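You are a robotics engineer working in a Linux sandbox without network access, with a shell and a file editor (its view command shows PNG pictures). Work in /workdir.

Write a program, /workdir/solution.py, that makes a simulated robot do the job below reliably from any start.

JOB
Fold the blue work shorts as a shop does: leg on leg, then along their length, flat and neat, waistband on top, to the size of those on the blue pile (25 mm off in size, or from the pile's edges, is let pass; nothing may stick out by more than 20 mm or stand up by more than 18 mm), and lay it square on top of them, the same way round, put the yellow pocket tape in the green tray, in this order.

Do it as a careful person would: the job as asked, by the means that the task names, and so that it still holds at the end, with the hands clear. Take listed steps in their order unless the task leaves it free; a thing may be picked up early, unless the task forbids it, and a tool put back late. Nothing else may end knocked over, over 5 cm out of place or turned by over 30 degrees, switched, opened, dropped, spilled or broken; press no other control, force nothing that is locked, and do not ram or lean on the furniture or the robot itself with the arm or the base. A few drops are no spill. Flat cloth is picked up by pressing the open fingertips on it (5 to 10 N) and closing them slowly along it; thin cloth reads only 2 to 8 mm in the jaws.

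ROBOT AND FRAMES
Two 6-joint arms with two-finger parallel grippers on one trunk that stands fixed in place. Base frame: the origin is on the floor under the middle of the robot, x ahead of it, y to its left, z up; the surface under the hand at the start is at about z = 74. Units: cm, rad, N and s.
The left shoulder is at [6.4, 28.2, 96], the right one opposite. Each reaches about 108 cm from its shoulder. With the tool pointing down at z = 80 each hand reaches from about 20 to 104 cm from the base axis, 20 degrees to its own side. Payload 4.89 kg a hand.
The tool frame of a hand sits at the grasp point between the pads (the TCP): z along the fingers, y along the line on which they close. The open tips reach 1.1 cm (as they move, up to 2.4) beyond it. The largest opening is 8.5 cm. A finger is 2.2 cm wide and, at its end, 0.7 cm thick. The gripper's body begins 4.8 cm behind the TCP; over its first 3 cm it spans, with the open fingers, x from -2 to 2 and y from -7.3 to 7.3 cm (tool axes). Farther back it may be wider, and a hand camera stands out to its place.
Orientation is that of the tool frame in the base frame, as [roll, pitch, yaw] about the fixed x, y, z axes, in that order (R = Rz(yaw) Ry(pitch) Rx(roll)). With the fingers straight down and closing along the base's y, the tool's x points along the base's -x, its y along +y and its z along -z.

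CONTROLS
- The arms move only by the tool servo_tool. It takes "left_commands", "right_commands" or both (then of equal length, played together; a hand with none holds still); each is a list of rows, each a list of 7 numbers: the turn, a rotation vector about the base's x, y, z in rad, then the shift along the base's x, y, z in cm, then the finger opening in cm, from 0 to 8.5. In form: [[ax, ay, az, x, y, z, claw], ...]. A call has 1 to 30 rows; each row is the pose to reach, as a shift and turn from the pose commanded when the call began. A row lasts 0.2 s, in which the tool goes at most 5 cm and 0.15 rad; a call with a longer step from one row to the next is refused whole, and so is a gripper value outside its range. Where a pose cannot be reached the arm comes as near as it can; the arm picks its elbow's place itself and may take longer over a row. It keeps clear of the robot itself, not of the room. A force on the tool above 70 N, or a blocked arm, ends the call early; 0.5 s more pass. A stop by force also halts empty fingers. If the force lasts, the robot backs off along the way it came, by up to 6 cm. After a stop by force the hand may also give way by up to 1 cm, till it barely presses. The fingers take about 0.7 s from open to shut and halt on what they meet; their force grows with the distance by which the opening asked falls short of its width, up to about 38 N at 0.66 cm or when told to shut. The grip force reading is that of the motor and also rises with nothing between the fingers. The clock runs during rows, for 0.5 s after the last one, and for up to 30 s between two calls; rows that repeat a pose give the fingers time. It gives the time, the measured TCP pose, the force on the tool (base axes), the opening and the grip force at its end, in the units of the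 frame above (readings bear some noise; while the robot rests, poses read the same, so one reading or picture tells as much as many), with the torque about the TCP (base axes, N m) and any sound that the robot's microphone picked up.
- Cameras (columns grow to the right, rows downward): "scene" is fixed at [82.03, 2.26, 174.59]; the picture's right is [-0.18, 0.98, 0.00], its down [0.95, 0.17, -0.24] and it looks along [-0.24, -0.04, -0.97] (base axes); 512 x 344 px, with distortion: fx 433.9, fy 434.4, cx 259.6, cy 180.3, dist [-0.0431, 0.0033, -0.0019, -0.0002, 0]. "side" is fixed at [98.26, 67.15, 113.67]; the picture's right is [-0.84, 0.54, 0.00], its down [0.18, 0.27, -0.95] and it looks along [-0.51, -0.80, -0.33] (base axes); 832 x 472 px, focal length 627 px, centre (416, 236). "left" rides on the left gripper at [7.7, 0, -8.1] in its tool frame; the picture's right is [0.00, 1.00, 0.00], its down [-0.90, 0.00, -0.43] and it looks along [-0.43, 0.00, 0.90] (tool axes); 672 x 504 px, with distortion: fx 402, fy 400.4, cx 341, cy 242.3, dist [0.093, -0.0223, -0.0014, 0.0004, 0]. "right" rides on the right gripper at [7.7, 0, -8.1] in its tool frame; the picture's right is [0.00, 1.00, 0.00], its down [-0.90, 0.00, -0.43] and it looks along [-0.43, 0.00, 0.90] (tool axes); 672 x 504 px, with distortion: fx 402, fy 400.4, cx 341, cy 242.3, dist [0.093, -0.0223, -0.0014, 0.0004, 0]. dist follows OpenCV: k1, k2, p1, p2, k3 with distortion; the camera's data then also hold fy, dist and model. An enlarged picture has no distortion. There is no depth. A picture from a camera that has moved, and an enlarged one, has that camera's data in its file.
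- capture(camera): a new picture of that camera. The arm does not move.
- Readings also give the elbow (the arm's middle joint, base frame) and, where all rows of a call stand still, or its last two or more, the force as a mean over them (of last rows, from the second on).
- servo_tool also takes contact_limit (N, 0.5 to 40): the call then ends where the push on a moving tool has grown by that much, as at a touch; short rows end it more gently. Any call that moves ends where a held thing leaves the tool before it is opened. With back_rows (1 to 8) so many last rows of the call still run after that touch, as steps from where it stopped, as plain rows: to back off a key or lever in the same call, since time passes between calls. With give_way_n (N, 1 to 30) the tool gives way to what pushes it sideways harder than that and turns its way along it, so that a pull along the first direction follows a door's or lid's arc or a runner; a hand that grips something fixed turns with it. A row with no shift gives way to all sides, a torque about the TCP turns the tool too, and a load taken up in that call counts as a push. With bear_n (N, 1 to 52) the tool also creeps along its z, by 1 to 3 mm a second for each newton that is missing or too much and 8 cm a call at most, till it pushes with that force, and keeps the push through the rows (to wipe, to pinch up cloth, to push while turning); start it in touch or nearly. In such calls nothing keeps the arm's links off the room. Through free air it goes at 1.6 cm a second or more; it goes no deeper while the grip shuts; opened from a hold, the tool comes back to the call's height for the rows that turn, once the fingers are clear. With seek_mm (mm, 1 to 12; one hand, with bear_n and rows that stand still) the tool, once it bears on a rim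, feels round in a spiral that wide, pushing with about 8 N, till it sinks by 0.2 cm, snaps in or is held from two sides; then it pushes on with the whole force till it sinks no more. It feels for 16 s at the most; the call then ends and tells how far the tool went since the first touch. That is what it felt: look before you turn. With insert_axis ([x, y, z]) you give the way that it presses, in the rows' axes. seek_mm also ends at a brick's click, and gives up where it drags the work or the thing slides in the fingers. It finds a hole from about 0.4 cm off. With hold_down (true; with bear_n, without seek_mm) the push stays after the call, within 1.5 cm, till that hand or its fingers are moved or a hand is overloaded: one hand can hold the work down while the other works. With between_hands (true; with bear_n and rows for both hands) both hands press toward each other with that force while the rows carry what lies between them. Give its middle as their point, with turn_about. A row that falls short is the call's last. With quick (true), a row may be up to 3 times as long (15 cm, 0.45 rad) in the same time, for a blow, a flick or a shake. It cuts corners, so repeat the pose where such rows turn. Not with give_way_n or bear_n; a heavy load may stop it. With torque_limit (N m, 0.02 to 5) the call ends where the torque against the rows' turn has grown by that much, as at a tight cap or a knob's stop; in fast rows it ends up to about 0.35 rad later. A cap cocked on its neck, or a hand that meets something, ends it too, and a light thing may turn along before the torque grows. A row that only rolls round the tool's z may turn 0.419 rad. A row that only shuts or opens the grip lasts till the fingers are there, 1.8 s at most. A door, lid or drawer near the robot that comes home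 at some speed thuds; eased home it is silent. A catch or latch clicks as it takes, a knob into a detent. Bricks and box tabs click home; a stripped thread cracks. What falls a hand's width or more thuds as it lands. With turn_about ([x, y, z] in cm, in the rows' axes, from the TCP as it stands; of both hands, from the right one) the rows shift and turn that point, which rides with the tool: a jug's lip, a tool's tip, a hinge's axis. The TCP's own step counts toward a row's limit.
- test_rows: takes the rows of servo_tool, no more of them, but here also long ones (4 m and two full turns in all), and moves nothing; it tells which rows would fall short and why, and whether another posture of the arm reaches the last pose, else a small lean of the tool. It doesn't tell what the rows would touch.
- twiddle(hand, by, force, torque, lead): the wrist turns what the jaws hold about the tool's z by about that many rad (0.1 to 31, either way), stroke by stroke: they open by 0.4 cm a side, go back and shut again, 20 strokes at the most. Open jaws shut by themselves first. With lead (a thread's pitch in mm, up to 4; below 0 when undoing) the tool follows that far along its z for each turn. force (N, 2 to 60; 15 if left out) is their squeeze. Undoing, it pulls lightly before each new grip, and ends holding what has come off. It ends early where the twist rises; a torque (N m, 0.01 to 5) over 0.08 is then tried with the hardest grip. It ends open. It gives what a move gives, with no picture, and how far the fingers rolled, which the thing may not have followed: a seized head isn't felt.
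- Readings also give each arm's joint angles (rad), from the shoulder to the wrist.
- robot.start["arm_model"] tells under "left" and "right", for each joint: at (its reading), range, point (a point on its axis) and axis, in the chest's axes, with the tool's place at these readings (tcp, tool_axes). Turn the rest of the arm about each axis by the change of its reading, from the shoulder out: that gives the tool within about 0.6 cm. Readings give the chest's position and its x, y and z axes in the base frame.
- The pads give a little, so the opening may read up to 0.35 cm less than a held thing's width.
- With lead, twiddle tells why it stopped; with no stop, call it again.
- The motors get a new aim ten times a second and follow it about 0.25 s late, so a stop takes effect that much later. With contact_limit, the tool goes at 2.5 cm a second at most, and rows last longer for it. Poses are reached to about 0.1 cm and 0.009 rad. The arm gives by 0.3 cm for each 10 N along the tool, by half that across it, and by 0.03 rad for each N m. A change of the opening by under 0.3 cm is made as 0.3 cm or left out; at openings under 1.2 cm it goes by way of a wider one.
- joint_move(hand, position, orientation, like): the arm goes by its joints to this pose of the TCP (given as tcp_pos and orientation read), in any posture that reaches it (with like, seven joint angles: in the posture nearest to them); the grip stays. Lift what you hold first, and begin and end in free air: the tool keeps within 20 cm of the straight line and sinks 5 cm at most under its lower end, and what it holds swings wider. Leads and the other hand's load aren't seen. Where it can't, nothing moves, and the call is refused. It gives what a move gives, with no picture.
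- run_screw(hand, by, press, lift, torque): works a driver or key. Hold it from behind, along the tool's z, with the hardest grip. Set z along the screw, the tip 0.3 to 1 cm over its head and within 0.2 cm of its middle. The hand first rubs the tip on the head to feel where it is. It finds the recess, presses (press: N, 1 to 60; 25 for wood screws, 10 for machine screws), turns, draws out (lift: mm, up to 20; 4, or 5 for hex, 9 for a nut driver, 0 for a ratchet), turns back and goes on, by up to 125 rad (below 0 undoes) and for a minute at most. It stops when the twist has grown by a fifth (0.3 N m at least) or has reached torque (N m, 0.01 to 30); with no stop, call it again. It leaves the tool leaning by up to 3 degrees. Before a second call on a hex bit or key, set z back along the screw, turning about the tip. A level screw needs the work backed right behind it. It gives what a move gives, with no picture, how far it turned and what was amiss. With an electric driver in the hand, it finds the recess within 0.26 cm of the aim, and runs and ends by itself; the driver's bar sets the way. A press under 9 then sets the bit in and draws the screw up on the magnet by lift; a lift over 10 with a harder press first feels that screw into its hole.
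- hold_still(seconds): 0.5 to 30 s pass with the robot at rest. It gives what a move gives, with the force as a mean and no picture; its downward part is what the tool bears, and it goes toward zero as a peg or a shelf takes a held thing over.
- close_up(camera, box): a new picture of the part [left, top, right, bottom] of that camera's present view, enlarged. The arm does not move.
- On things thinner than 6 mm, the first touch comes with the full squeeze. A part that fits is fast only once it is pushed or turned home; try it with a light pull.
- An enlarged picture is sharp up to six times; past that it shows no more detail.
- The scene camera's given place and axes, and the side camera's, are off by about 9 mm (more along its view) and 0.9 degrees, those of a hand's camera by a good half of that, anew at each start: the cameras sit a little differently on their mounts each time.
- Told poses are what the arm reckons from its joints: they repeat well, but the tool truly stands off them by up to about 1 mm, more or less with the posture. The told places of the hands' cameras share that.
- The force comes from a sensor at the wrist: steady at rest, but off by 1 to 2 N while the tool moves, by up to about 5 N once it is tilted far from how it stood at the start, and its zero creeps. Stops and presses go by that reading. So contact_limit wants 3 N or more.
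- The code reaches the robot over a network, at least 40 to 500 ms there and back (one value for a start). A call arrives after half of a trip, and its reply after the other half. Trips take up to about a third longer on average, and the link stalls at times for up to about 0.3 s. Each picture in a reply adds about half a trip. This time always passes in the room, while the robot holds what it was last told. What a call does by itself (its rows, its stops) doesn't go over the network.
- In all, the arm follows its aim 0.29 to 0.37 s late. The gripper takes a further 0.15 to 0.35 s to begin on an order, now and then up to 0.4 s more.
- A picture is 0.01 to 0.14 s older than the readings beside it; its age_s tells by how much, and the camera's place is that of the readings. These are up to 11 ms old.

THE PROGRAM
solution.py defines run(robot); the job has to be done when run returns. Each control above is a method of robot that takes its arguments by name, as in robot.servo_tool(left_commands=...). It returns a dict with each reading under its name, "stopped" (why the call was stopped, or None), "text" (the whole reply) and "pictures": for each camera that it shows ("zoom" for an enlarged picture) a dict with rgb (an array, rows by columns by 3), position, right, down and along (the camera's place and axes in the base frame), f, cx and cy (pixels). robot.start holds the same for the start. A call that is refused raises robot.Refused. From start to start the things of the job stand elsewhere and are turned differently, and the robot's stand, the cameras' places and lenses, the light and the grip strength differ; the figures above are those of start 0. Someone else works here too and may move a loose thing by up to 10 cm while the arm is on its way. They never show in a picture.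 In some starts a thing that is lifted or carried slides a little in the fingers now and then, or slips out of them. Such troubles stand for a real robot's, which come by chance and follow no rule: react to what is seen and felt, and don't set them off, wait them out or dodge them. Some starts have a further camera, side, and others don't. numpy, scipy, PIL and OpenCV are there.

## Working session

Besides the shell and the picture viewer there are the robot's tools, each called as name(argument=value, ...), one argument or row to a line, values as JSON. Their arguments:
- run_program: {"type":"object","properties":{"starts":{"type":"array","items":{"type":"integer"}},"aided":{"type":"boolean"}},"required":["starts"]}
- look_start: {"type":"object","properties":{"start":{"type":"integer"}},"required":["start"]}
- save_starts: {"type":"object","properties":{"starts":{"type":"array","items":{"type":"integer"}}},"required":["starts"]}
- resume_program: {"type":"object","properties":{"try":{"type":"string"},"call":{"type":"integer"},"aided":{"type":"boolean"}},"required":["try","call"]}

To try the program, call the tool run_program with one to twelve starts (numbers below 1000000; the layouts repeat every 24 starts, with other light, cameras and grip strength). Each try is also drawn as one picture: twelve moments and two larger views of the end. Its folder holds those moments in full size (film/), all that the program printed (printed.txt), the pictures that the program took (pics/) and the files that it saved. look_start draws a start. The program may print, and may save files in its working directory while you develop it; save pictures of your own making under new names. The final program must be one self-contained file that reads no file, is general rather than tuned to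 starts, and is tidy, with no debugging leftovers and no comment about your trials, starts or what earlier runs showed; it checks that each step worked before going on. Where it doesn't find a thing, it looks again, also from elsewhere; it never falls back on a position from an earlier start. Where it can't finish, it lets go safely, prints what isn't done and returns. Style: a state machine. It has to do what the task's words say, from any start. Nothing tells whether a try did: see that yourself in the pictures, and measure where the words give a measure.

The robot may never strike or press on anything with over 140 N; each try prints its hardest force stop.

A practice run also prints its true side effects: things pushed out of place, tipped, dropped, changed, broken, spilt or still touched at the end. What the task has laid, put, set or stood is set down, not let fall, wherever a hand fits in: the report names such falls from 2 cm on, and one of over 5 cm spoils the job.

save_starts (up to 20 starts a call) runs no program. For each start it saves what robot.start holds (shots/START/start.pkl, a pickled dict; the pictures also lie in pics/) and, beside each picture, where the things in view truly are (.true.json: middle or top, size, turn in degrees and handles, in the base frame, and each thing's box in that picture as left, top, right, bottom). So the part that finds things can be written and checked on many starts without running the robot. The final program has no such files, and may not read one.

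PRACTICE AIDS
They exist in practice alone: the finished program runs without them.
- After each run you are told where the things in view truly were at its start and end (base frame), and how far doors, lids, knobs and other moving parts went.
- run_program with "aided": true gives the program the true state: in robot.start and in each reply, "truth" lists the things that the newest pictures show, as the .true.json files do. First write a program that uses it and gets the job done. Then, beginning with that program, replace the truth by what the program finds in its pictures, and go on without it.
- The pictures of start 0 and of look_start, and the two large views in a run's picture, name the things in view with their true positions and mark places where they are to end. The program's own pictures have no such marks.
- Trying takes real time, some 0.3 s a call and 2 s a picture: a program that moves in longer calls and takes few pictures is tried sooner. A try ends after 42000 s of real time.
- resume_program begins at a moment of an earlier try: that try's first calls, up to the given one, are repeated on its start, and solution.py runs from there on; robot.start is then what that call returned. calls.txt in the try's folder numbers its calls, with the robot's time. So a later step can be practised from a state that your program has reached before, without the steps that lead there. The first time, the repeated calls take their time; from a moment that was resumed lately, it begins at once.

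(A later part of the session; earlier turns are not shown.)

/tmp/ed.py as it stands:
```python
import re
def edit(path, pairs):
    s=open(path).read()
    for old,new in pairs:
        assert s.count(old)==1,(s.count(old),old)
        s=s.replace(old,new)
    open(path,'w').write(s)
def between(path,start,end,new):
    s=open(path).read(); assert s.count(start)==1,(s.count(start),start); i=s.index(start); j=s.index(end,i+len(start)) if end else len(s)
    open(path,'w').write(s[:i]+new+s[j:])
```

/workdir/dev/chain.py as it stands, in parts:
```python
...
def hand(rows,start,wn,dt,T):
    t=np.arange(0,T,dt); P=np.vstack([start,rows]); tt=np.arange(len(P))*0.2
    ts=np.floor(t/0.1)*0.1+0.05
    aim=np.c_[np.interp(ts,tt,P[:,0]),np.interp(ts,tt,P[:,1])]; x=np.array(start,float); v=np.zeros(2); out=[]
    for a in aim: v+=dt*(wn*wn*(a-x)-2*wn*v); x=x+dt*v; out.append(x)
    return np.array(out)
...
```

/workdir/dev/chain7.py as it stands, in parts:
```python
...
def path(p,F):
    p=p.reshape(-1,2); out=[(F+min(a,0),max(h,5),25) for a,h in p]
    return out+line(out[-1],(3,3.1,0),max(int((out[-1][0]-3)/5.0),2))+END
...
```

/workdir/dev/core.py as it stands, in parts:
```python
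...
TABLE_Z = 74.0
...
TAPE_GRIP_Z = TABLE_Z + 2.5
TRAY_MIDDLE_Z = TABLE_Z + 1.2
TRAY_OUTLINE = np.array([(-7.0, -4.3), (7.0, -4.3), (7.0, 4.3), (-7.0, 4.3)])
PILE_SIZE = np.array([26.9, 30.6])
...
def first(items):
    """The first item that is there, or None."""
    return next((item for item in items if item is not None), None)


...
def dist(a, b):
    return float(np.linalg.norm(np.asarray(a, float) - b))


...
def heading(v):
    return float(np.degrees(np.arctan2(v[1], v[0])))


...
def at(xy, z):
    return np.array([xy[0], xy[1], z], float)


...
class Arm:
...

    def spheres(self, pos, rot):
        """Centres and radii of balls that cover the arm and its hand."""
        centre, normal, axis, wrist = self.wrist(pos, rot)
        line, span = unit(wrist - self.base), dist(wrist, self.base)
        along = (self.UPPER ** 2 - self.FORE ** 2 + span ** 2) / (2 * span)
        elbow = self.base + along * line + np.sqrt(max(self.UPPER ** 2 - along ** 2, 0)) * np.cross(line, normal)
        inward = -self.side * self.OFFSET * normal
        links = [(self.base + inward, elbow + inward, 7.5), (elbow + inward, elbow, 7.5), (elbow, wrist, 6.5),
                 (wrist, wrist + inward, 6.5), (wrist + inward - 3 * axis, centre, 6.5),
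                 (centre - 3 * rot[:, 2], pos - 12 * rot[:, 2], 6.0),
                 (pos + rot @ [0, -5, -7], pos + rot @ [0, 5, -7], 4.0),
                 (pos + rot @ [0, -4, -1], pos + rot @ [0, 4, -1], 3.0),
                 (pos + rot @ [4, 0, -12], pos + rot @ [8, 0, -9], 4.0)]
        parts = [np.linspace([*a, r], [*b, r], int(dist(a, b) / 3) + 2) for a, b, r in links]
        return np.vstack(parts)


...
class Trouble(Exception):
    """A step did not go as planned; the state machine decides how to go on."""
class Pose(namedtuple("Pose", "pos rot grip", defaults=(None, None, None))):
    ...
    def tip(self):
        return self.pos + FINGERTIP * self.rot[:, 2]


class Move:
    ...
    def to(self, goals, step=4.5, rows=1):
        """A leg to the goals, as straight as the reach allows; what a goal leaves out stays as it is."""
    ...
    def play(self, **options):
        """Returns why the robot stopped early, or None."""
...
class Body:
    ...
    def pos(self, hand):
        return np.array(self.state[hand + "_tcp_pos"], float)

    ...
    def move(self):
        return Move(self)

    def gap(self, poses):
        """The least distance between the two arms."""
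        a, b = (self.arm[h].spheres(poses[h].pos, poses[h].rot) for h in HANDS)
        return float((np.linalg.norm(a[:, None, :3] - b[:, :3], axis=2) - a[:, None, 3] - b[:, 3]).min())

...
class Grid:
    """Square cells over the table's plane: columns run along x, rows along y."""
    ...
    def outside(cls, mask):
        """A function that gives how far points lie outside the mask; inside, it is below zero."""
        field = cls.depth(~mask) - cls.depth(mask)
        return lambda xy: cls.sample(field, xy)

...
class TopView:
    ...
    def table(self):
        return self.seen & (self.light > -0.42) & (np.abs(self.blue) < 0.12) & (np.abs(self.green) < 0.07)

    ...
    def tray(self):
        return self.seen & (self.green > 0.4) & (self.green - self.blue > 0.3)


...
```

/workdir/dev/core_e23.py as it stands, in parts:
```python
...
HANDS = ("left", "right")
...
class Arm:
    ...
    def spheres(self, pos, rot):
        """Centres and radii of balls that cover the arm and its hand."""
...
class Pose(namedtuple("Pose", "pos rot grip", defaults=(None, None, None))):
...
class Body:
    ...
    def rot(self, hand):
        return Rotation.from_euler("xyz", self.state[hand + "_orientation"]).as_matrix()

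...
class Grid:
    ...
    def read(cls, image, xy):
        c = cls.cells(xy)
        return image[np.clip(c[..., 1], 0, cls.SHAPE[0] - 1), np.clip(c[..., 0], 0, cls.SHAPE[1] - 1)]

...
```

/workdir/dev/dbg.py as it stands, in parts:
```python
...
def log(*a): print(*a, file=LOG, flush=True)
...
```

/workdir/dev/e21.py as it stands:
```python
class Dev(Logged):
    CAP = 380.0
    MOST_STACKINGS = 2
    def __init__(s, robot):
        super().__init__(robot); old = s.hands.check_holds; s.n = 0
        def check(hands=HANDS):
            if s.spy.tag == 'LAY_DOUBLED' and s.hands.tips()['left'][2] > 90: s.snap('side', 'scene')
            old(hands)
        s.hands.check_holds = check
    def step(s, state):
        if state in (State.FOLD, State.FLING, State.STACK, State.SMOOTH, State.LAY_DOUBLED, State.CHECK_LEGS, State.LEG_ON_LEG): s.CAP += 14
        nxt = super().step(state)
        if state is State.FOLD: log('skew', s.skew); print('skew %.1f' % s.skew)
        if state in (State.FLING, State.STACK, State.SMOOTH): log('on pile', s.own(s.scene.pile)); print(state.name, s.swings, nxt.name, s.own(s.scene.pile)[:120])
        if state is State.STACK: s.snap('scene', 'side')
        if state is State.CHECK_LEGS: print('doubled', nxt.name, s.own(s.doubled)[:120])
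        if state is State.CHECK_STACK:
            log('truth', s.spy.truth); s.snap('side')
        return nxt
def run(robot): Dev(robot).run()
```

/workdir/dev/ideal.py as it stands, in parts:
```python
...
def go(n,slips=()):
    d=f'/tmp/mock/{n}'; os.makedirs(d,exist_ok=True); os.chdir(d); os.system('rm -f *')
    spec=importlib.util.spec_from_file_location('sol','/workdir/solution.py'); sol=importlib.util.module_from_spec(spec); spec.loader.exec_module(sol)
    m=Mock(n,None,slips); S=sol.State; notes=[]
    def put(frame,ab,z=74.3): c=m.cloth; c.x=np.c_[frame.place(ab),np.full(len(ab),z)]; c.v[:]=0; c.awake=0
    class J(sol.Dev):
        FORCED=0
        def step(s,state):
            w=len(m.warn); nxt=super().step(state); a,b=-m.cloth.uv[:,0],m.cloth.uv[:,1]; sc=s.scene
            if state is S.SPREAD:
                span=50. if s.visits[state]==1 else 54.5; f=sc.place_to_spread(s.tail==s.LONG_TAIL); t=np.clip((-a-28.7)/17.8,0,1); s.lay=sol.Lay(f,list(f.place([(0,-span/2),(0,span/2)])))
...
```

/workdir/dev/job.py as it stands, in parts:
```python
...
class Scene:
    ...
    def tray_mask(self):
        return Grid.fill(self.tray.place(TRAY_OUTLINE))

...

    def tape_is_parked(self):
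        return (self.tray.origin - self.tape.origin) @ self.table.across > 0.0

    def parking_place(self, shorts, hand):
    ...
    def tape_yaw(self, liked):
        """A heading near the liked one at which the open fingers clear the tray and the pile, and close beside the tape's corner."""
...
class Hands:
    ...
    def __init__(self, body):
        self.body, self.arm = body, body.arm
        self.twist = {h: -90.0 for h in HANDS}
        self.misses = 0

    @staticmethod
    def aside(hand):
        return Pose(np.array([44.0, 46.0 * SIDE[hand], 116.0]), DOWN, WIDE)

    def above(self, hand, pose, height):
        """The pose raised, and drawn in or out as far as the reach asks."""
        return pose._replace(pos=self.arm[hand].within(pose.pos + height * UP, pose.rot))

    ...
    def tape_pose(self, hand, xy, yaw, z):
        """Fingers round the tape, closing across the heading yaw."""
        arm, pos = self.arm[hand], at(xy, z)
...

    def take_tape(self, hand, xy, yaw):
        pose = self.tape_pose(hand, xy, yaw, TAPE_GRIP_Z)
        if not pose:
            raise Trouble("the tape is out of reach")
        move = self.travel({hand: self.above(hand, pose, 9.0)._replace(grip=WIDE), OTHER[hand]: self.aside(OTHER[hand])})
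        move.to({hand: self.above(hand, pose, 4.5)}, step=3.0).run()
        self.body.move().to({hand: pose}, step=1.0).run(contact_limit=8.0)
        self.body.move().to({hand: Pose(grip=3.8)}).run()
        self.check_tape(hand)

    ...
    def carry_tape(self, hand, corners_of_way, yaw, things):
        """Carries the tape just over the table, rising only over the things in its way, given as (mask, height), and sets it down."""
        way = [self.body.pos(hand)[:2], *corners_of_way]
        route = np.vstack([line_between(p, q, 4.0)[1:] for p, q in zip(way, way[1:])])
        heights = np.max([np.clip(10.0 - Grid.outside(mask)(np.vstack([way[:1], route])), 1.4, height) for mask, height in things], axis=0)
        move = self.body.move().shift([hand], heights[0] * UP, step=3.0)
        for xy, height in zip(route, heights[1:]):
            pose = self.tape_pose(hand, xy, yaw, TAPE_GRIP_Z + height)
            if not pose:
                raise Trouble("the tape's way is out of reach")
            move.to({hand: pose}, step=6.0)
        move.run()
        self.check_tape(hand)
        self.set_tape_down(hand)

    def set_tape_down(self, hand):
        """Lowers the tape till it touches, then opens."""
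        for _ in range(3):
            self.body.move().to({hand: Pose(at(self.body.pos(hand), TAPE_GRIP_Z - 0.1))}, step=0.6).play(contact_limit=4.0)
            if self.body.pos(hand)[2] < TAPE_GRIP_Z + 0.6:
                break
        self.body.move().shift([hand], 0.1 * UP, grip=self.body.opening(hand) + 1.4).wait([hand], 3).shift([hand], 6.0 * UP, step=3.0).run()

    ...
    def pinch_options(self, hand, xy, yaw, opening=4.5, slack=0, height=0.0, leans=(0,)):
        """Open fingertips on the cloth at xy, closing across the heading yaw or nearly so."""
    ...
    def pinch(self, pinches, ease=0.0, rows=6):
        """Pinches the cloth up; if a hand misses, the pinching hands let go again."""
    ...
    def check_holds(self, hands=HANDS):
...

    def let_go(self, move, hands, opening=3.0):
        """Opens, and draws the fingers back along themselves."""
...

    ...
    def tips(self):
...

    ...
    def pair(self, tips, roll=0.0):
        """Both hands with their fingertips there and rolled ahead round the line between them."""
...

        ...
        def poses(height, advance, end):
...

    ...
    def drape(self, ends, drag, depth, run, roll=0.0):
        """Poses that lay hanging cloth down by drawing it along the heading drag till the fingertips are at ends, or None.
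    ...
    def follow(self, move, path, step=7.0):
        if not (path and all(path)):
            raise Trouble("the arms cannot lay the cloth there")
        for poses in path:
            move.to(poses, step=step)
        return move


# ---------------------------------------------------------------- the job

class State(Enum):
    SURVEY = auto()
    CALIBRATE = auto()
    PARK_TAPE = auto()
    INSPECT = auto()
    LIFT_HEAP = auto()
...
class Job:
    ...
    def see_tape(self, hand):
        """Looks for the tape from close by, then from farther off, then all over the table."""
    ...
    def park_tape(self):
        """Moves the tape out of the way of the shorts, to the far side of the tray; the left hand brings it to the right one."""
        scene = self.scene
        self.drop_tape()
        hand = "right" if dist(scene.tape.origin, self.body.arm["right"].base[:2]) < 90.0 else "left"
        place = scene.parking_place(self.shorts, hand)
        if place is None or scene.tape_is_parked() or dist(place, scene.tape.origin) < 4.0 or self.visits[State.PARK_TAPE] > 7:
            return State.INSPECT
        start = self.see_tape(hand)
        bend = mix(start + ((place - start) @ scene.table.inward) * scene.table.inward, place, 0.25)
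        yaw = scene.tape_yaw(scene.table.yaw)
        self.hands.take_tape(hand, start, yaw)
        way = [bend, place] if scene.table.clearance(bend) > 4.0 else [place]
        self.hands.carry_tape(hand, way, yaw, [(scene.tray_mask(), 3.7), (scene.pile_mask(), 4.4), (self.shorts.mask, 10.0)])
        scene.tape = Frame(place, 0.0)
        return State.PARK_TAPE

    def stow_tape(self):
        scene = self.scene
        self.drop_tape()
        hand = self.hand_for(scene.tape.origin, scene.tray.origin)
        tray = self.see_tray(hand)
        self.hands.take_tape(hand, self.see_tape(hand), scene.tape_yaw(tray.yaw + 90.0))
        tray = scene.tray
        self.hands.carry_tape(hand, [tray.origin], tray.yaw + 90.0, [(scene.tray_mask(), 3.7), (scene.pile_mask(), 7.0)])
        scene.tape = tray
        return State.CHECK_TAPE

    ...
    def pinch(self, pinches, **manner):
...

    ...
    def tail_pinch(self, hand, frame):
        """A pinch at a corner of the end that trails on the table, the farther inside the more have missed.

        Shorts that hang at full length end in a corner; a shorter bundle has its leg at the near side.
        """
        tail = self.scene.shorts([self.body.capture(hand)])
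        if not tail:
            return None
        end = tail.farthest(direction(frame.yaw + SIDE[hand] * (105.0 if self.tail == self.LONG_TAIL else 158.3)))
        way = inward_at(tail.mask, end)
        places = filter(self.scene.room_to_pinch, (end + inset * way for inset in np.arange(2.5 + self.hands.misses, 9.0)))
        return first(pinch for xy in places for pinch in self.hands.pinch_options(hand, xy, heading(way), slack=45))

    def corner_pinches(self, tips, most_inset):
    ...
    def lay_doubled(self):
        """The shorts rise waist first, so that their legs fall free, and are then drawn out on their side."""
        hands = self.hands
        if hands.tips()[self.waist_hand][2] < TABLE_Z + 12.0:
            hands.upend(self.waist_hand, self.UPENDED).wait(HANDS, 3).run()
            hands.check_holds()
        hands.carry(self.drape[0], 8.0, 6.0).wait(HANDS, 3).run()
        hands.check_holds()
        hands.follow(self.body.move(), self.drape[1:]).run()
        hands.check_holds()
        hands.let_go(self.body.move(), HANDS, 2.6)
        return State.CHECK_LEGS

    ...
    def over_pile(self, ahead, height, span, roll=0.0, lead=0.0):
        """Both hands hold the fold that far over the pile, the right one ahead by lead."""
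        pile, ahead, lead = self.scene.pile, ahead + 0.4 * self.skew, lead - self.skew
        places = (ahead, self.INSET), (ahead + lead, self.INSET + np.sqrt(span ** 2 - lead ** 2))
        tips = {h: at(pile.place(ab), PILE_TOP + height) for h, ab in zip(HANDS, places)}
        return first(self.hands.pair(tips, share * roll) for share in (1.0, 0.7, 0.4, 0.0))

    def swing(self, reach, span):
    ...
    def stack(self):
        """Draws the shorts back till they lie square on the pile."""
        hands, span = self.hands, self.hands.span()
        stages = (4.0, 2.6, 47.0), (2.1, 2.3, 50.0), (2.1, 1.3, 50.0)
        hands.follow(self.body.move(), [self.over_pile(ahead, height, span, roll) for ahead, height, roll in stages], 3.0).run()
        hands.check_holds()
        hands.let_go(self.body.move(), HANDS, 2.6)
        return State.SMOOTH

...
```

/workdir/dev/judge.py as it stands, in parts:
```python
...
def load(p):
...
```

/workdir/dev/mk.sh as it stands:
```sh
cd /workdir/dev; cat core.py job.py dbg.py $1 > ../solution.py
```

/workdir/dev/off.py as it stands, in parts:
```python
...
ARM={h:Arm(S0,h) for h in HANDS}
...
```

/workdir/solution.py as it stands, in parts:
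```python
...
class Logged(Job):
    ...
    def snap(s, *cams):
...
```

```bash
cd /workdir/runs; sed -n 44,50p 027_start342/log.txt | cut -c1-250 | grep -v '^ *own'; echo; sed -n 195,232p 027_start342/log.txt | cut -c1-250| grep -v '^ *own'; echo ------; sed -n 134,170p 027_start338/log.txt | cut -c1-250| grep -v '^ *own'; echo; grep -l test_rows ../dev/*.py | head; grep -h -A3 "test_rows" */printed.txt | head -20
```

```text
  #25 rows 1 wall 143 t 28.9  L [ 38.   51.9 119. ] F[0.5 0.4 0.3] o8.51
  #26 rows 4 wall 148 t 30.2  L [ 43.   47.1 116.5] F[0.  0.5 0. ] o8.51 R [44.  38.7 85.5] F[0.2 0.3 0. ] o8.51
     ! left hand out of reach, approached as far as the arm can: row 2 (row 2: the arm would meet the other arm; short by 1.5 cm and 0.0 rad)
TROUBLE Trouble('an arm fell short')

  #97 rows 2 wall 4432 t 179.6  L [56.1 29.2 80.3] F[ 0.5 -2.2  0. ] o0.76 R [59.3  6.7 80.3] F[-0.6  2.5 -0.2] o0.61
  #98 capture scene FOLD
skew 0.12309142040804355
== FLING
  #99 rows 30 wall 4696 t 186.8  L [ 65.1 -19.2 109.3] F[ 1.1 -2.1 -1.4] o0.76 R [ 71.6 -41.1 109.3] F[-1.4  2.7 -1.6] o0.61
  #100 rows 3 wall 4737 t 188.1  L [ 65.3 -19.2 109.3] F[ 0.6 -0.4 -1.4] o0.76 R [ 71.7 -41.  109.2] F[-0.3  0.2 -2. ] o0.61
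  #101 rows 6 wall 4810 t 191.0  L [ 66.  -19.   88.3] F[ 1.  -1.6  0.3] o0.76 R [ 72.6 -40.9  88.5] F[-0.9  1.4 -0.7] o0.53
  #102 rows 5 wall 4866 t 192.7  L [ 50.1 -22.4  82.5] F[ 2.  -0.8 -0.7] o0.72 R [ 55.3 -44.6  82.5] F[-0.3  0.9 -1.8] o0.53
  #103 capture scene FLING
on pile C [32.2, 0.9, 75.2] W [31.8, 18.0, 77.3] [32.2, 18.6, 74.5] H [24.3, 29.1, 75.3] [26.6, 25.1, 75.1] top 82.9 box [[8.4, -0.2], [9.1, 27.5], [25.6, 29.0], [32.2, 0.9]]
== STACK
  #104 rows 5 wall 4925 t 194.2  L [ 45.5 -23.1  81.5] F[ 1.8 -1.9  0. ] o0.72 R [ 49.7 -45.9  81.4] F[ 1.   2.4 -1.9] o0.53
     ! left hand out of reach, approached as far as the arm can: row 2 (row 2: the arm would meet the other arm; short by 0.7 cm and 0.017 rad)
TROUBLE Trouble('an arm fell short')
== trouble
  #105 capture scene trouble
  #106 capture side trouble
== STACK
  #107 rows 4 wall 4983 t 195.6  L [ 45.5 -23.1  81.5] F[ 1.6 -1.8 -0.3] o0.72 R [ 49.7 -45.9  81.5] F[ 1.   2.6 -1.6] o0.53
     ! left hand out of reach, approached as far as the arm can: row 1 (row 1: the arm would meet the other arm; short by 0.6 cm and 0.017 rad)
TROUBLE Trouble('an arm fell short')
== trouble
  #108 capture scene trouble
  #109 capture side trouble
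== STACK
  #110 rows 4 wall 5051 t 197.0  L [ 45.5 -23.1  81.5] F[ 1.7 -1.5 -0.1] o0.72 R [ 49.7 -45.9  81.6] F[ 0.9  2.5 -1.9] o0.53
     ! left hand out of reach, approached as far as the arm can: row 1 (row 1: the arm would meet the other arm; short by 0.6 cm and 0.017 rad)
TROUBLE Trouble('an arm fell short')
== trouble
  #111 capture scene trouble
------
  #66 rows 9 wall 3557 t 134.7  L [93.1 15.9 76.1] F[-0.4 -0.2 -0.5] o7.01 R [71.4 19.  76.7] F[-1.  -0.2  1.3] o5.04
  #67 rows 17 wall 3800 t 138.9  L [93.3 15.8 76.7] F[-0.3 -0.6  6.8] o0.65 R [71.6 19.  76.9] F[ 0.4 -1.   7.4] o0.53
  #68 rows 2 wall 3882 t 140.8  L [92.1 16.4 79.6] F[ 0.1 -0.6 -0.8] o0.53 R [71.2 19.  80.3] F[-0.7  0.1  0. ] o0.48
== LAY_DOUBLED
  #69 rows 15 wall 4000 t 144.8  L [ 86.5  20.3 125.9] F[-1.2  0.  -3. ] o0.53 R [ 75.3  19.2 108. ] F[-4.9  0.5 -0.6] o0.48
  #70 capture side LAY_DOUBLED
  #71 capture scene LAY_DOUBLED
  #72 rows 20 wall 4145 t 150.1  L [ 58.5 -22.4 129.5] F[-2.6  2.1 -4.4] o0.48 R [ 44.  -11.6 116.3] F[-1.6  0.   0.5] o0.43
  #73 capture side LAY_DOUBLED
  #74 capture scene LAY_DOUBLED
  #75 rows 23 wall 4349 t 155.8  L [96.6 29.5 79.1] F[-1.6 -1.6 -1.1] o0.48 R [72.8 28.5 78.4] F[-2.1  1.2  0.2] o0.43
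     ! left hand out of reach, approached as far as the arm can: row 22 (row 22: the arm would meet the other arm; short by 0.5 cm and 0.017 rad)
TROUBLE Trouble('an arm fell short')
== trouble
  #76 capture scene trouble
  #77 capture side trouble
== LAY_DOUBLED
  #78 rows 18 wall 4520 t 160.8  L [ 90.8  29.4 127.2] F[-3.  -0.5 -5.8] o0.48 R [ 78.7  28.4 108.1] F[-3.7  0.6  2.4] o0.43
  #79 capture side LAY_DOUBLED
  #80 capture scene LAY_DOUBLED
  #81 rows 22 wall 4696 t 166.6  L [ 58.7 -22.3 129.7] F[-3.7  2.7 -5.7] o0.48 R [ 43.9 -11.6 116.1] F[ 0.  -1.3  2.4] o0.43
  #82 capture side LAY_DOUBLED
  #83 capture scene LAY_DOUBLED
  #84 rows 23 wall 4856 t 172.3  L [96.5 29.3 79.1] F[ 0.2 -1.9 -0.9] o0.48 R [72.8 28.6 78.5] F[-4.   0.9  0.3] o0.43
     ! left hand out of reach, approached as far as the arm can: row 22 (row 22: the arm would meet the other arm; short by 0.6 cm and 0.017 rad)
TROUBLE Trouble('an arm fell short')
== trouble
  #85 capture scene trouble

../dev/e6.py
```

```bash
cd /workdir/runs; grep -v '^ *own' 027_start337/log.txt | cut -c1-230 | sed -n '18,75p'; grep -n "green tray" 027_start337/log.txt | cut -c1-60
```

```text
  #13 rows 5 wall 87 t 17.0  L [76.8 29.4 97.7] F[-2.9  0.   0.4] o8.51
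  #14 capture left PARK_TAPE
  #15 rows 7 wall 99 t 20.0  L [72.4 29.4 81. ] F[-0.2 -0.2 -0.4] o8.51 R [ 44.1 -45.9 116. ] F[ 0.2 -0.1  0.1] o8.51
  #16 rows 5 wall 107 t 22.6  L [72.4 29.4 76.5] F[-0.4  0.2 -0.4] o8.51
  #17 rows 1 wall 113 t 24.2  L [72.4 29.4 76.5] F[-0.1  0.3 -0.2] o4.81
  #18 rows 17 wall 131 t 28.5  L [ 60.9 -26.4  79. ] F[-0.5 -0.4 -1.1] o4.81
  #19 rows 5 wall 139 t 30.4  L [ 61.  -26.5  76.6] F[0.5 0.  1.4] o4.81
  #20 rows 6 wall 145 t 32.4  L [ 61.1 -26.5  82.5] F[-0.6  0.  -0.7] o6.21
== PARK_TAPE
  #21 rows 10 wall 154 t 35.4  L [ 44.  46. 116.] F[-0.7  0.1 -0.8] o8.28 R [ 65.4 -26.3  97.7] F[-0.2 -0.4  1.1] o8.51
  #22 capture right PARK_TAPE
  #23 rows 5 wall 165 t 37.8  L [ 44.  46. 116.] F[-0.9 -0.6 -0.7] o8.28 R [ 60.9 -26.6  81. ] F[0.3 0.2 0.2] o8.51
  #24 rows 5 wall 172 t 40.4  R [ 60.8 -26.6  76.5] F[-0.1  0.   0.2] o8.51
  #25 rows 1 wall 178 t 42.2  R [ 60.8 -26.6  76.5] F[-0.2  0.1  0.4] o4.81
  #26 rows 9 wall 186 t 44.4 stopped in row 7 (right hand): the held thing left the tool; the commanded pose is now the measured one R [ 61.  -47.7  80.2] F[0.5 0.4 0.3] o3.84
     ! stopped in row 7 (right hand): the held thing left the tool; the commanded pose is now the measured one
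TROUBLE Trouble('stopped in row 7 (right hand): the held thing left the tool; the commanded pose is now the measured one')
== trouble
  #27 capture scene trouble
  #28 capture side trouble
== PARK_TAPE
  #29 rows 6 wall 201 t 46.9  R [ 65.3 -26.4  97.8] F[-0.6 -0.9  0.6] o8.51
  #30 capture right PARK_TAPE
  #31 rows 4 wall 211 t 49.0  L [ 44.  46. 116.] F[-0.3  0.1 -0.6] o8.28 R [ 60.7 -37.   81. ] F[ 0.5 -0.4  0.2] o8.51
  #32 rows 5 wall 220 t 51.6  R [ 60.8 -37.   76.5] F[ 0.2 -0.3  0.4] o8.51
  #33 rows 1 wall 245 t 57.4  R [ 60.8 -37.1  76.5] F[-1.  -0.9  3.2] o4.97
  #34 rows 8 wall 256 t 59.8  R [ 61.  -57.   77.8] F[-0.3  0.4 -2.3] o4.97
  #35 rows 3 wall 262 t 61.2  R [ 61.  -57.   76.5] F[-0.5  0.   1.8] o4.97
  #36 rows 6 wall 268 t 63.2  R [ 61.1 -57.   82.6] F[ 0.3 -0.1 -0.5] o6.44
== PARK_TAPE
== INSPECT
  #37 rows 8 wall 276 t 65.7  L [ 66.9  17.2 122.9] F[-1.2  0.1 -0.3] o8.28 R [ 66.8 -18.1 122.9] F[-1.  -0.1  0.6] o8.51
  #38 capture left INSPECT
  #39 capture right INSPECT
area 534.1875 seam None lay None
== LIFT_HEAP
  #40 rows 8 wall 320 t 69.2  L [63.6  2.3 76.7] F[-0.4 -0.1  1.3] o4.55
  #41 rows 13 wall 591 t 72.6  L [63.9  2.3 77. ] F[ 0.8 -0.5  8.1] o0.76
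  #42 rows 2 wall 699 t 73.8  L [63.5  2.3 80.3] F[ 0.3  0.  -0.9] o0.55
== TAKE_TAIL
  #43 rows 30 wall 1222 t 81.0  L [ 73.   37.3 100.9] F[-0.2 -0.8 -1.2] o0.55 R [ 48.  -38.6 115.3] F[-0.1  0.  -0.2] o8.51
  #44 rows 6 wall 1355 t 83.0  L [ 73.   37.2 100.8] F[-0.3 -0.7 -0.8] o0.55 R [ 67.7  -1.3 111.7] F[-0.2 -0.6  0. ] o8.51
  #45 capture right TAKE_TAIL
  #46 rows 7 wall 1538 t 85.7  R [65.2  2.4 76.7] F[ 0.2 -0.1  0.6] o4.55
  #47 rows 13 wall 1811 t 89.1  R [65.4  2.4 76.8] F[0.1 2.8 7.6] o0.28
  #48 rows 2 wall 1885 t 90.3  R [65.   2.4 80.3] F[-0.2  0.4 -0.4] o0.28
== SPREAD
  #49 rows 13 wall 2096 t 94.3  L [ 72.6  24.6 126. ] F[ 3.7 -0.5 -3.2] o0.55 R [ 72.5 -16.8 125.8] F[ 1.6  3.5 -1.4] o0.28
  #50 rows 10 wall 2237 t 96.9 stopped in row 6 (left hand): the force on the tool changed by as much as was asked; the commanded pose now li L [ 72.6  28.3 125.9] F[ 4.5 -3.4 -2.9] o0.55 R [ 72.5 -20.4 125.7] F[ 1.5  5.6 -0.9] o0
  #51 rows 16 wall 2448 t 101.3  L [57.  27.5 77.8] F[ 1.  -1.9  2.3] o0.55 R [ 57.  -19.5  77.8] F[1.  1.9 0.1] o0.28
  #52 rows 7 wall 2538 t 103.5  L [57.  27.5 84.2] F[-0.2  0.2 -0.7] o4.05 R [ 57.1 -19.6  84.2] F[ 0.3  0.1 -0.1] o4.00
== INSPECT
  #53 rows 6 wall 2543 t 105.7  L [ 70.2  20.4 123.5] F[-1.9  0.  -0.6] o8.51 R [ 66.9 -14.3 122.9] F[-0.5 -0.1  0.3] o8.51
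  #54 capture left INSPECT
  #55 capture right INSPECT
area 1480.5625 seam (array([87.4,  3.9]), -18.877949525343702, array([60.6, 13.1]), 28.4, [[-5.3, -1.9, 0.0], [-0.7, 7.0, 7.7]], 'band', 4.0) lay (array([57.,  4.]), 0.0, [array([57. , 27.5]), array([ 57. , -19.5])], 4.96691656112
== REGRIP
  #56 rows 9 wall 2570 t 109.8  L [69.5 34.8 76.7] F[ 0.1 -0.8  1.3] o4.53 R [ 59.4 -17.8  76.7] F[0.  0.4 0.9] o4.49
20:[{'name': 'yellow pocket tape', 'centre': [72.4, 29.3, 75
227:truth [{'name': 'blue work shorts', 'centre': [86.4, -38
```

View /workdir/runs/027_start337/film.png

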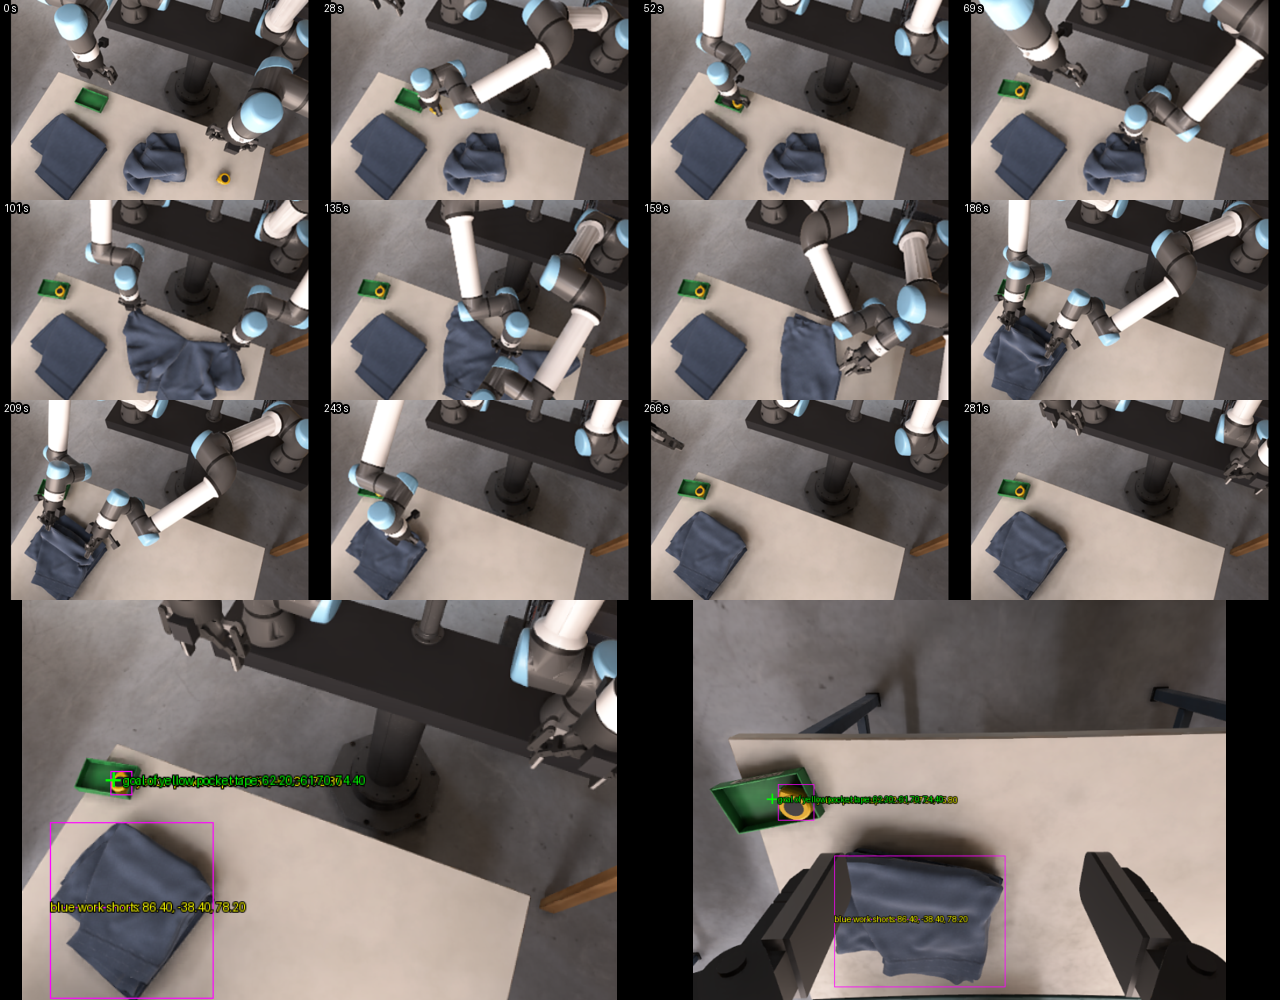

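```bash
cd /workdir/dev; cat > s39.py <<'E'
"""model gap at the poses where the robot stopped with 'would meet the other arm'"""
from r12 import *
import glob,os
names=['upper','elbowx','fore','wr1','wr2','body','knuck','fing','cam']
def parts(arm,pos,rot):
    centre, normal, axis, wrist = arm.wrist(pos, rot)
    b=arm.spheres(pos,rot); lab=[];k=0
    for i in range(len(b)):
        lab.append(k)
    return b
for d in sorted(glob.glob('../runs/02[0-7]*')):
    if not os.path.exists(d+'/log.txt'): continue
    L=open(d+'/log.txt').read().split('\n'); last=None
    for i,l in enumerate(L):
        if 'would meet the other' not in l: continue
        j=i
        while not L[j].startswith('  #'): j-=1
        n=int(L[j].split()[0][1:]); f=d+'/cap%03d.pkl'%(n+1)
        if not os.path.exists(f): continue
        p=pickle.load(open(f,'rb')); s=p['state']
        P={h:Pose(np.array(s[h+'_tcp_pos']),Rotation.from_euler('xyz',s[h+'_orientation']).as_matrix()) for h in HANDS}
        key=tuple(np.round(np.r_[P['left'].pos,P['right'].pos]/3))
        if key==last: continue
        last=key
        a,b=(ARM[h].spheres(P[h].pos,P[h].rot) for h in HANDS)
        G=np.linalg.norm(a[:,None,:3]-b[:,:3],axis=2)-a[:,None,3]-b[:,3]; i0,j0=np.unravel_index(G.argmin(),G.shape)
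        tag=[x for x in L[:j] if x.startswith('==')][-1]
        print(d[-12:],n,tag,'gap %.1f'%G.min(),'L',i0,len(a),a[i0],'R',j0,len(b),b[j0],'pos',P['left'].pos,P['right'].pos,'z',np.round(P['left'].rot[:,2],2).tolist(),np.round(P['right'].rot[:,2],2).tolist())
E
python3 s39.py | cut -c1-290; grep -n -B2 -A8 test_rows e6.py | head -40; grep -c "PARK_TAPE: stopped\|STOW_TAPE: stopped" ../runs/02[3-7]*/printed.txt | grep -v ':0'
```

```text
020_start126 81 == STACK gap -0.4 L 49 68 [ 24.6 -23.6  99.8   6. ] R 1 68 [ 16.7 -34.   98.7   7.5] pos [ 44.7 -23.   81.4] [ 48.6 -46.5  81.3] z [0.74, 0.02, -0.67] [0.59, 0.34, -0.74]
026_start305 70 == CHECK_LEGS gap -0.2 L 13 68 [ 41.6  41.5 112.4   7.5] R 49 68 [ 48.3  34.8 103.    6. ] pos [92.8 43.7 88.1] [66.3 29.5 83.4] z [0.07, -0.7, -0.71] [0.66, -0.19, -0.72]
026_start323 83 == STACK gap -1.0 L 49 68 [ 30.1 -32.4  97.7   6. ] R 2 68 [ 18.6 -36.5 100.6   7.5] pos [ 51.  -30.9  80.3] [ 50.9 -53.1  81.6] z [0.77, 0.05, -0.64] [0.76, 0.06, -0.64]
027_start338 75 == LAY_DOUBLED gap -1.0 L 15 68 [ 48.9  37.  106.9   7.5] R 49 68 [52.  33.7 95.2  6. ] pos [96.6 29.5 79.1] [72.8 28.5 78.4] z [0.02, -0.69, -0.72] [0.76, -0.19, -0.62]
027_start338 150 == LAY_DOUBLED gap -1.2 L 15 68 [ 48.5  36.3 108.    7.5] R 49 68 [52.  34.2 96.4  6. ] pos [96.2 28.9 79.6] [71.9 28.6 78.8] z [0.02, -0.67, -0.74] [0.73, -0.21, -0.65]
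027_start338 159 == LAY_DOUBLED gap -0.8 L 14 68 [ 46.2  36.2 105.9   7.5] R 49 68 [50.1 34.8 93.9  6. ] pos [96.6 29.4 79. ] [71.9 28.7 78.8] z [0.01, -0.68, -0.73] [0.8, -0.23, -0.55]
027_start338 168 == LAY_DOUBLED gap -1.4 L 15 68 [ 48.5  36.3 107.9   7.5] R 49 68 [52.  34.2 96.5  6. ] pos [96.2 28.9 79.6] [72.  28.5 78.9] z [0.02, -0.67, -0.74] [0.73, -0.21, -0.65]
027_start338 210 == LAY_DOUBLED gap -0.7 L 14 68 [ 45.9  35.8 107.    7.5] R 49 68 [49.4 34.6 94.8  6. ] pos [96.2 29.  79.5] [71.1 28.5 79.6] z [0.02, -0.66, -0.75] [0.8, -0.22, -0.56]
027_start338 228 == LAY_DOUBLED gap -0.8 L 14 68 [ 45.8  35.7 107.1   7.5] R 49 68 [49.6 35.  95.   6. ] pos [96.3 28.9 79.5] [71.3 28.6 79.8] z [0.02, -0.66, -0.75] [0.8, -0.23, -0.56]
027_start338 269 == TAKE_TAIL gap -0.9 L 14 68 [ 45.8  35.7 107.1   7.5] R 49 68 [50.  34.5 95.2  6. ] pos [96.3 28.9 79.6] [71.6 28.1 80. ] z [0.02, -0.66, -0.75] [0.8, -0.23, -0.56]
027_start342 26 == PARK_TAPE gap -2.5 L 61 68 [ 42.9  43.1 117.4   3. ] R 49 68 [ 44.2  38.9 112.7   6. ] pos [ 43.   47.1 116.5] [44.  38.7 85.5] z [-0.0, 0.0, -1.0] [-0.01, -0.01, -1.0]
027_start342 104 == STACK gap -0.5 L 49 68 [ 25.9 -24.7 100.3   6. ] R 2 68 [ 17.2 -34.4 101.2   7.5] pos [ 45.5 -23.1  81.5] [ 49.7 -45.9  81.4] z [0.72, 0.06, -0.69] [0.63, 0.27, -0.73]
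027_start342 142 == TAKE_TAIL gap -3.2 L 56 68 [52.9 29.3 96.2  4. ] R 64 68 [51.1 26.4 94.5  3. ] pos [52.9 34.3 89.3] [51.7 22.5 93.6] z [-0.01, 0.01, -1.0] [-0.07, -0.04, -1.0]
027_start342 154 == TAKE_TAIL gap -3.8 L 56 68 [52.8 29.2 96.1  4. ] R 64 68 [52.2 26.5 94.6  3. ] pos [52.7 34.3 89.2] [52.6 22.5 93.7] z [-0.01, 0.01, -1.0] [-0.08, -0.04, -1.0]
027_start342 249 == STACK gap -0.5 L 49 68 [ 26.6 -25.5 100.3   6. ] R 2 68 [ 16.  -33.  101.4   7.5] pos [ 46.1 -23.   81.6] [ 48.6 -45.   81.7] z [0.72, 0.09, -0.69] [0.57, 0.16, -0.8]
027_start342 288 == TAKE_TAIL gap -3.6 L 56 68 [53.  29.  96.3  4. ] R 64 68 [51.6 26.2 94.9  3. ] pos [52.9 34.  89.3] [52.5 22.3 94. ] z [-0.01, 0.0, -1.0] [-0.09, -0.04, -0.99]
027_start347 86 == STACK gap -1.2 L 49 68 [ 30.  -33.   97.5   6. ] R 2 68 [ 18.5 -36.4 100.5   7.5] pos [ 50.8 -31.   80.2] [ 52.3 -53.8  80.9] z [0.77, 0.07, -0.64] [0.76, 0.08, -0.64]
12-        pre = {h: Pose(p[h].pos + w.arm[h].side * out_dir * 12, p[h].rot) for h in HANDS}
13-        rows = {h + '_commands': [[*Rotation.from_matrix(q[h].rot @ b.aim[h].rot.T).as_rotvec(), *(q[h].pos - b.aim[h].pos), 0.0] for q in (pre, p)] for h in HANDS}
14:        try: r = robot.test_rows(**{k: np.round(v, 4).tolist() for k, v in rows.items()})['text']
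15-        except robot.Refused as e: r = 'refused ' + str(e)
16-        out.append((p and {h: tuple(p[h]) for h in HANDS}, b.gap(p), r)); log('%.1f' % b.gap(p), mid, round(line), incl, r[:400].replace('\n', ' '))
17-    pickle.dump(out, open('gaps.pkl', 'wb'))
../runs/026_start306/printed.txt:1
../runs/026_start311/printed.txt:2
../runs/026_start314/printed.txt:1
../runs/026_start321/printed.txt:1
../runs/027_start337/printed.txt:1
../runs/027_start338/printed.txt:1
../runs/027_start347/printed.txt:1
../runs/027_start350/printed.txt:3
../runs/027_start353/printed.txt:3
../runs/027_start359/printed.txt:1
```

```bash
cd /workdir/dev; python3 - <<'E'
exec(open('/tmp/ed.py').read())
edit('core.py',[
('''    def spheres(self, pos, rot):
        """Centres and radii of balls that cover the arm and its hand."""''','''    def spheres(self, pos, rot, upper=7.5):
        """Centres and radii of balls that cover the arm and its hand; upper is the radius of the upper arm."""'''),
("links = [(self.base + inward, elbow + inward, 7.5), (elbow + inward, elbow, 7.5), (elbow, wrist, 6.5),","links = [(self.base + inward, elbow + inward, upper), (elbow + inward, elbow, upper), (elbow, wrist, 6.5),"),
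('''        """The least distance between the two arms."""
        a, b = (self.arm[h].spheres(poses[h].pos, poses[h].rot) for h in HANDS)''','''        """The least distance between the two arms, with the wider berth that the upper arms ask for."""
        a, b = (self.arm[h].spheres(poses[h].pos, poses[h].rot, 10.3) for h in HANDS)'''),
("TRAY_MIDDLE_Z = TABLE_Z + 1.2\n","RIM_GRIP_Z = TABLE_Z + 4.45\nTRAY_FLOOR = 0.4\nTRAY_MIDDLE_Z = TABLE_Z + 1.2\n"),
])
edit('job.py',[
('''    def tape_is_parked(self):
        return (self.tray.origin - self.tape.origin) @ self.table.across > 0.0
''','''    def tape_over_tray(self):
        return Grid.outside(self.tray_mask())(self.tape.origin) < 0.0

    def tape_is_parked(self):
        return (self.tray.origin - self.tape.origin) @ self.table.across > 0.0 and not self.tape_over_tray()
'''),
("        self.misses = 0\n\n    @staticmethod\n    def aside","        self.misses = 0\n        self.tape_z = TAPE_GRIP_Z\n\n    @staticmethod\n    def aside"),
('''    def take_tape(self, hand, xy, yaw):
        pose = self.tape_pose(hand, xy, yaw, TAPE_GRIP_Z)
''','''    def take_tape(self, hand, xy, yaw, in_tray):
        """In the tray, the fingers take the tape by the part above the rim, so that they cannot catch a wall with it."""
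        pose = self.tape_pose(hand, xy, yaw, RIM_GRIP_Z if in_tray else TAPE_GRIP_Z)
        self.tape_z = RIM_GRIP_Z - TRAY_FLOOR if in_tray else TAPE_GRIP_Z
'''),
("pose = self.tape_pose(hand, xy, yaw, TAPE_GRIP_Z + height)","pose = self.tape_pose(hand, xy, yaw, self.tape_z + height)"),
("Pose(at(self.body.pos(hand), TAPE_GRIP_Z - 0.1))","Pose(at(self.body.pos(hand), self.tape_z - 0.1))"),
("if self.body.pos(hand)[2] < TAPE_GRIP_Z + 0.6:","if self.body.pos(hand)[2] < self.tape_z + 0.6:"),
('''        hand = "right" if dist(scene.tape.origin, self.body.arm["right"].base[:2]) < 90.0 else "left"''',
 '''        hand = "right" if dist(scene.tape.origin, self.body.arm["right"].base[:2]) < 90.0 and scene.tape.origin[1] < 29.0 else "left"'''),
("self.visits[State.PARK_TAPE] > 7:","self.visits[State.PARK_TAPE] > 9 or self.troubles > 4:"),
("self.hands.take_tape(hand, start, yaw)","self.hands.take_tape(hand, start, yaw, scene.tape_over_tray())"),
("self.hands.take_tape(hand, self.see_tape(hand), scene.tape_yaw(tray.yaw + 90.0))","self.hands.take_tape(hand, self.see_tape(hand), scene.tape_yaw(tray.yaw + 90.0), scene.tape_over_tray())"),
('''            move.to(poses, step=step)
        return move
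''','''            move.to(poses, step=step)
        return move

    def lay_down(self, path, step, slack):
        """Follows the path and lets go; where the robot keeps its arms apart, it may end that much short."""
        stopped = self.follow(self.body.move(), path, step).play()
        if stopped and any(dist(tip[:2], path[-1][h].tip[:2]) > slack or tip[2] > path[-1][h].tip[2] + 4.0 for h, tip in self.tips().items()):
            raise Trouble(stopped)
        self.check_holds()
        self.let_go(self.body.move(), HANDS, 2.6)
'''),
('''        hands.follow(self.body.move(), self.drape[1:]).run()
        hands.check_holds()
        hands.let_go(self.body.move(), HANDS, 2.6)
''','''        hands.lay_down(self.drape[1:], 7.0, 5.0 + 4.0 * self.troubles)
'''),
('''        hands.follow(self.body.move(), [self.over_pile(ahead, height, span, roll) for ahead, height, roll in stages], 3.0).run()
        hands.check_holds()
        hands.let_go(self.body.move(), HANDS, 2.6)
''','''        hands.lay_down([self.over_pile(ahead, height, span, roll * 0.6 ** self.troubles) for ahead, height, roll in stages], 3.0, 0.8 + self.troubles)
'''),
('''        return first(self.hands.pair(tips, share * roll) for share in (1.0, 0.7, 0.4, 0.0))
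''','''        options = filter(None, (self.hands.pair(tips, share * roll) for share in (1.0, 0.85, 0.7, 0.4, 0.0)))
        return first(poses for poses in options if self.body.gap(poses) > self.hands.LEAST_GAP) or self.hands.pair(tips)
'''),
('''        return first(pinch for xy in places for pinch in self.hands.pinch_options(hand, xy, heading(way), slack=45))
''','''        pinches = (pinch for xy in places for pinch in self.hands.pinch_options(hand, xy, heading(way), slack=45))
        return first(pinch for pinch in pinches if self.body.gap({**self.body.aim, hand: self.hands.above(hand, pinch.pose, 11.0)}) > -1.5)
'''),
])
E
cat > e23.py <<'E'
class Dev(Logged):
    CAP = 380.0
    def step(s, state):
        if state is State.INSPECT:
            log('truth', s.spy.truth); s.snap('scene', 'side'); return State.DONE
        return super().step(state)
def run(robot): Dev(robot).run()
E
sh mk.sh e23.py; cp ../solution.py /tmp/sol_e23.py; sed -n 1,30p mock.py | cut -c1-200; grep -n "gap" mock.py | cut -c1-200
```

```text
"""kinematic robot + crude one-layer cloth, to catch bugs offline"""
import sys,os,pickle,json,importlib.util,copy
sys.path.insert(0,'/workdir/dev')
import numpy as np, cv2
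from scipy.spatial import Delaunay
from scipy.spatial.transform import Rotation
import core as C
from t2 import truth as shot_truth
HALF=[(0,18.8),(4,19),(27,27.2),(46.5,29.7),(46.5,5.5),(28.7,0)]
PILES={0:(84.8,-33.2,6.5),1:(87.7,-42.8,-9.5),2:(94.4,-22.3,16.4),4:(86,-24,0),14:(92,-23,-10),16:(86,-39,5),18:(85,-24,-5),20:(90,-25,5)}
class Refused(Exception): pass
class Cloth:
    def __init__(s,centre,rng):
        poly=np.array(HALF+[(a,-b) for a,b in HALF[-2::-1]],np.float32)
        rim=C.along_outline(poly,3.6); g=np.array([(a,b) for a in np.arange(3,54,3.5) for b in np.arange(-31.5,32,3.5) if cv2.pointPolygonTest(poly,(float(a),float(b)),True)>2])
        s.uv=np.vstack([rim,g]); T=Delaunay(s.uv).simplices
        s.T=np.array([t for t in T if cv2.pointPolygonTest(poly,tuple(map(float,s.uv[t].mean(0))),True)>0.2])
        E=np.unique(np.sort(np.vstack([s.T[:,[0,1]],s.T[:,[1,2]],s.T[:,[0,2]]]),1),axis=0); s.E=E
        n=len(s.uv); s.L=np.linalg.norm(s.uv[E[:,0]]-s.uv[E[:,1]],axis=1)
        from scipy.sparse import coo_matrix, csgraph
        d=np.linalg.norm(s.uv[:,None]-s.uv,axis=2); mid=(s.uv[:,None]+s.uv)/2
        ok=(d<11)&~((mid[...,0]>29)&(s.uv[:,None,1]*s.uv[None,:,1]<0)); s.geo=csgraph.shortest_path(np.where(ok,d,0))
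        s.B=np.argwhere(np.triu(ok&(d>5.5)&(d<7.6))); s.LB=d[s.B[:,0],s.B[:,1]]
        mk=lambda E:coo_matrix((np.r_[np.ones(len(E)),-np.ones(len(E))],(np.r_[E[:,0],E[:,1]],np.r_[np.arange(len(E)),np.arange(len(E))])),(n,len(E))).tocsr()
        s.M=mk(E); s.MB=mk(s.B); s.MT=s.M.T.tocsr(); s.MBT=s.MB.T.tocsr()
        s.own=[np.argmin(np.linalg.norm(s.uv-p,axis=1)) for p in ((46.5,30),(46.5,-30),(0,-18.8),(0,18.8),(0,0))]
        D=Delaunay(s.uv); s.lines=[]
        for q in (np.linspace((4,-18.5),(4,18.5),20),np.linspace((4,0),(28.3,0),14)):
            k=D.find_simplex(q); w=np.einsum('nij,nj->ni',D.transform[k,:2],q-D.transform[k,2]); s.lines.append((D.simplices[k],np.c_[w,1-w.sum(1)]))
        x=s.uv.copy(); z=np.zeros(n)
96:            a,b=(s.arm[h].spheres(s.P[h],s.R[h]) for h in C.HANDS); gap=(np.linalg.norm(a[:,None,:3]-b[:,:3],axis=2)-a[:,None,3]-b[:,3]).min()
97:            if gap<-3.5: s.warn.append(f'call {s.calls} row {i} gap {gap:.1f}')
```

```bash
cd /workdir/dev; sed -i "s#spec_from_file_location('sol','/workdir/solution.py')#spec_from_file_location('sol',os.environ.get('SOL','/workdir/solution.py'))#" ideal.py; sed -i 's/s.arm\[h\].spheres(s.P\[h\],s.R\[h\]) for h in C.HANDS); gap/s.arm[h].spheres(s.P[h],s.R[h],10.3) for h in C.HANDS); gap/; s/if gap<-3.5: s.warn/if gap<-3.0: s.warn/' mock.py
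cat > bg.sh <<'E'
cd /workdir/dev; cat core.py job.py dbg.py e21.py > /tmp/sol_mock.py; export SOL=/tmp/sol_mock.py
(python3 ideal.py $1 > /tmp/m1.txt 2>&1 &  python3 ideal.py $2 > /tmp/m2.txt 2>&1; wait); cat /tmp/m1.txt /tmp/m2.txt | grep -v '^STACK [0-9]\|^SMOOTH [0-9]\|^skew\|^FLING [0-9]\|^doubled' | uniq -c | sed 's/^ *1 //; s/SURVEY CALIBRATE[ PARK_TAPE]* INSPECT LIFT_HEAP TAKE_TAIL SPREAD INSPECT/../; s/LEG_ON_LEG LAY_DOUBLED CHECK_LEGS FOLD FLING STACK SMOOTH CHECK_STACK STOW_TAPE CHECK_TAPE/OK/' | cut -c1-620 > /tmp/mock_out.txt
E
rm -f /tmp/mock_out.txt; nohup sh bg.sh 2,14,7,0,6,11,20 10,18,21,1,16,17,8 > /dev/null 2>&1 &
sleep 1; sed -n 24,30p ../runs/027_start337/calls.txt
```

```text
24 40.4 s servo_tool
25 42.2 s servo_tool
26 44.4 s servo_tool
27 44.5 s capture
28 44.7 s capture
29 46.9 s servo_tool
30 47.0 s capture
```

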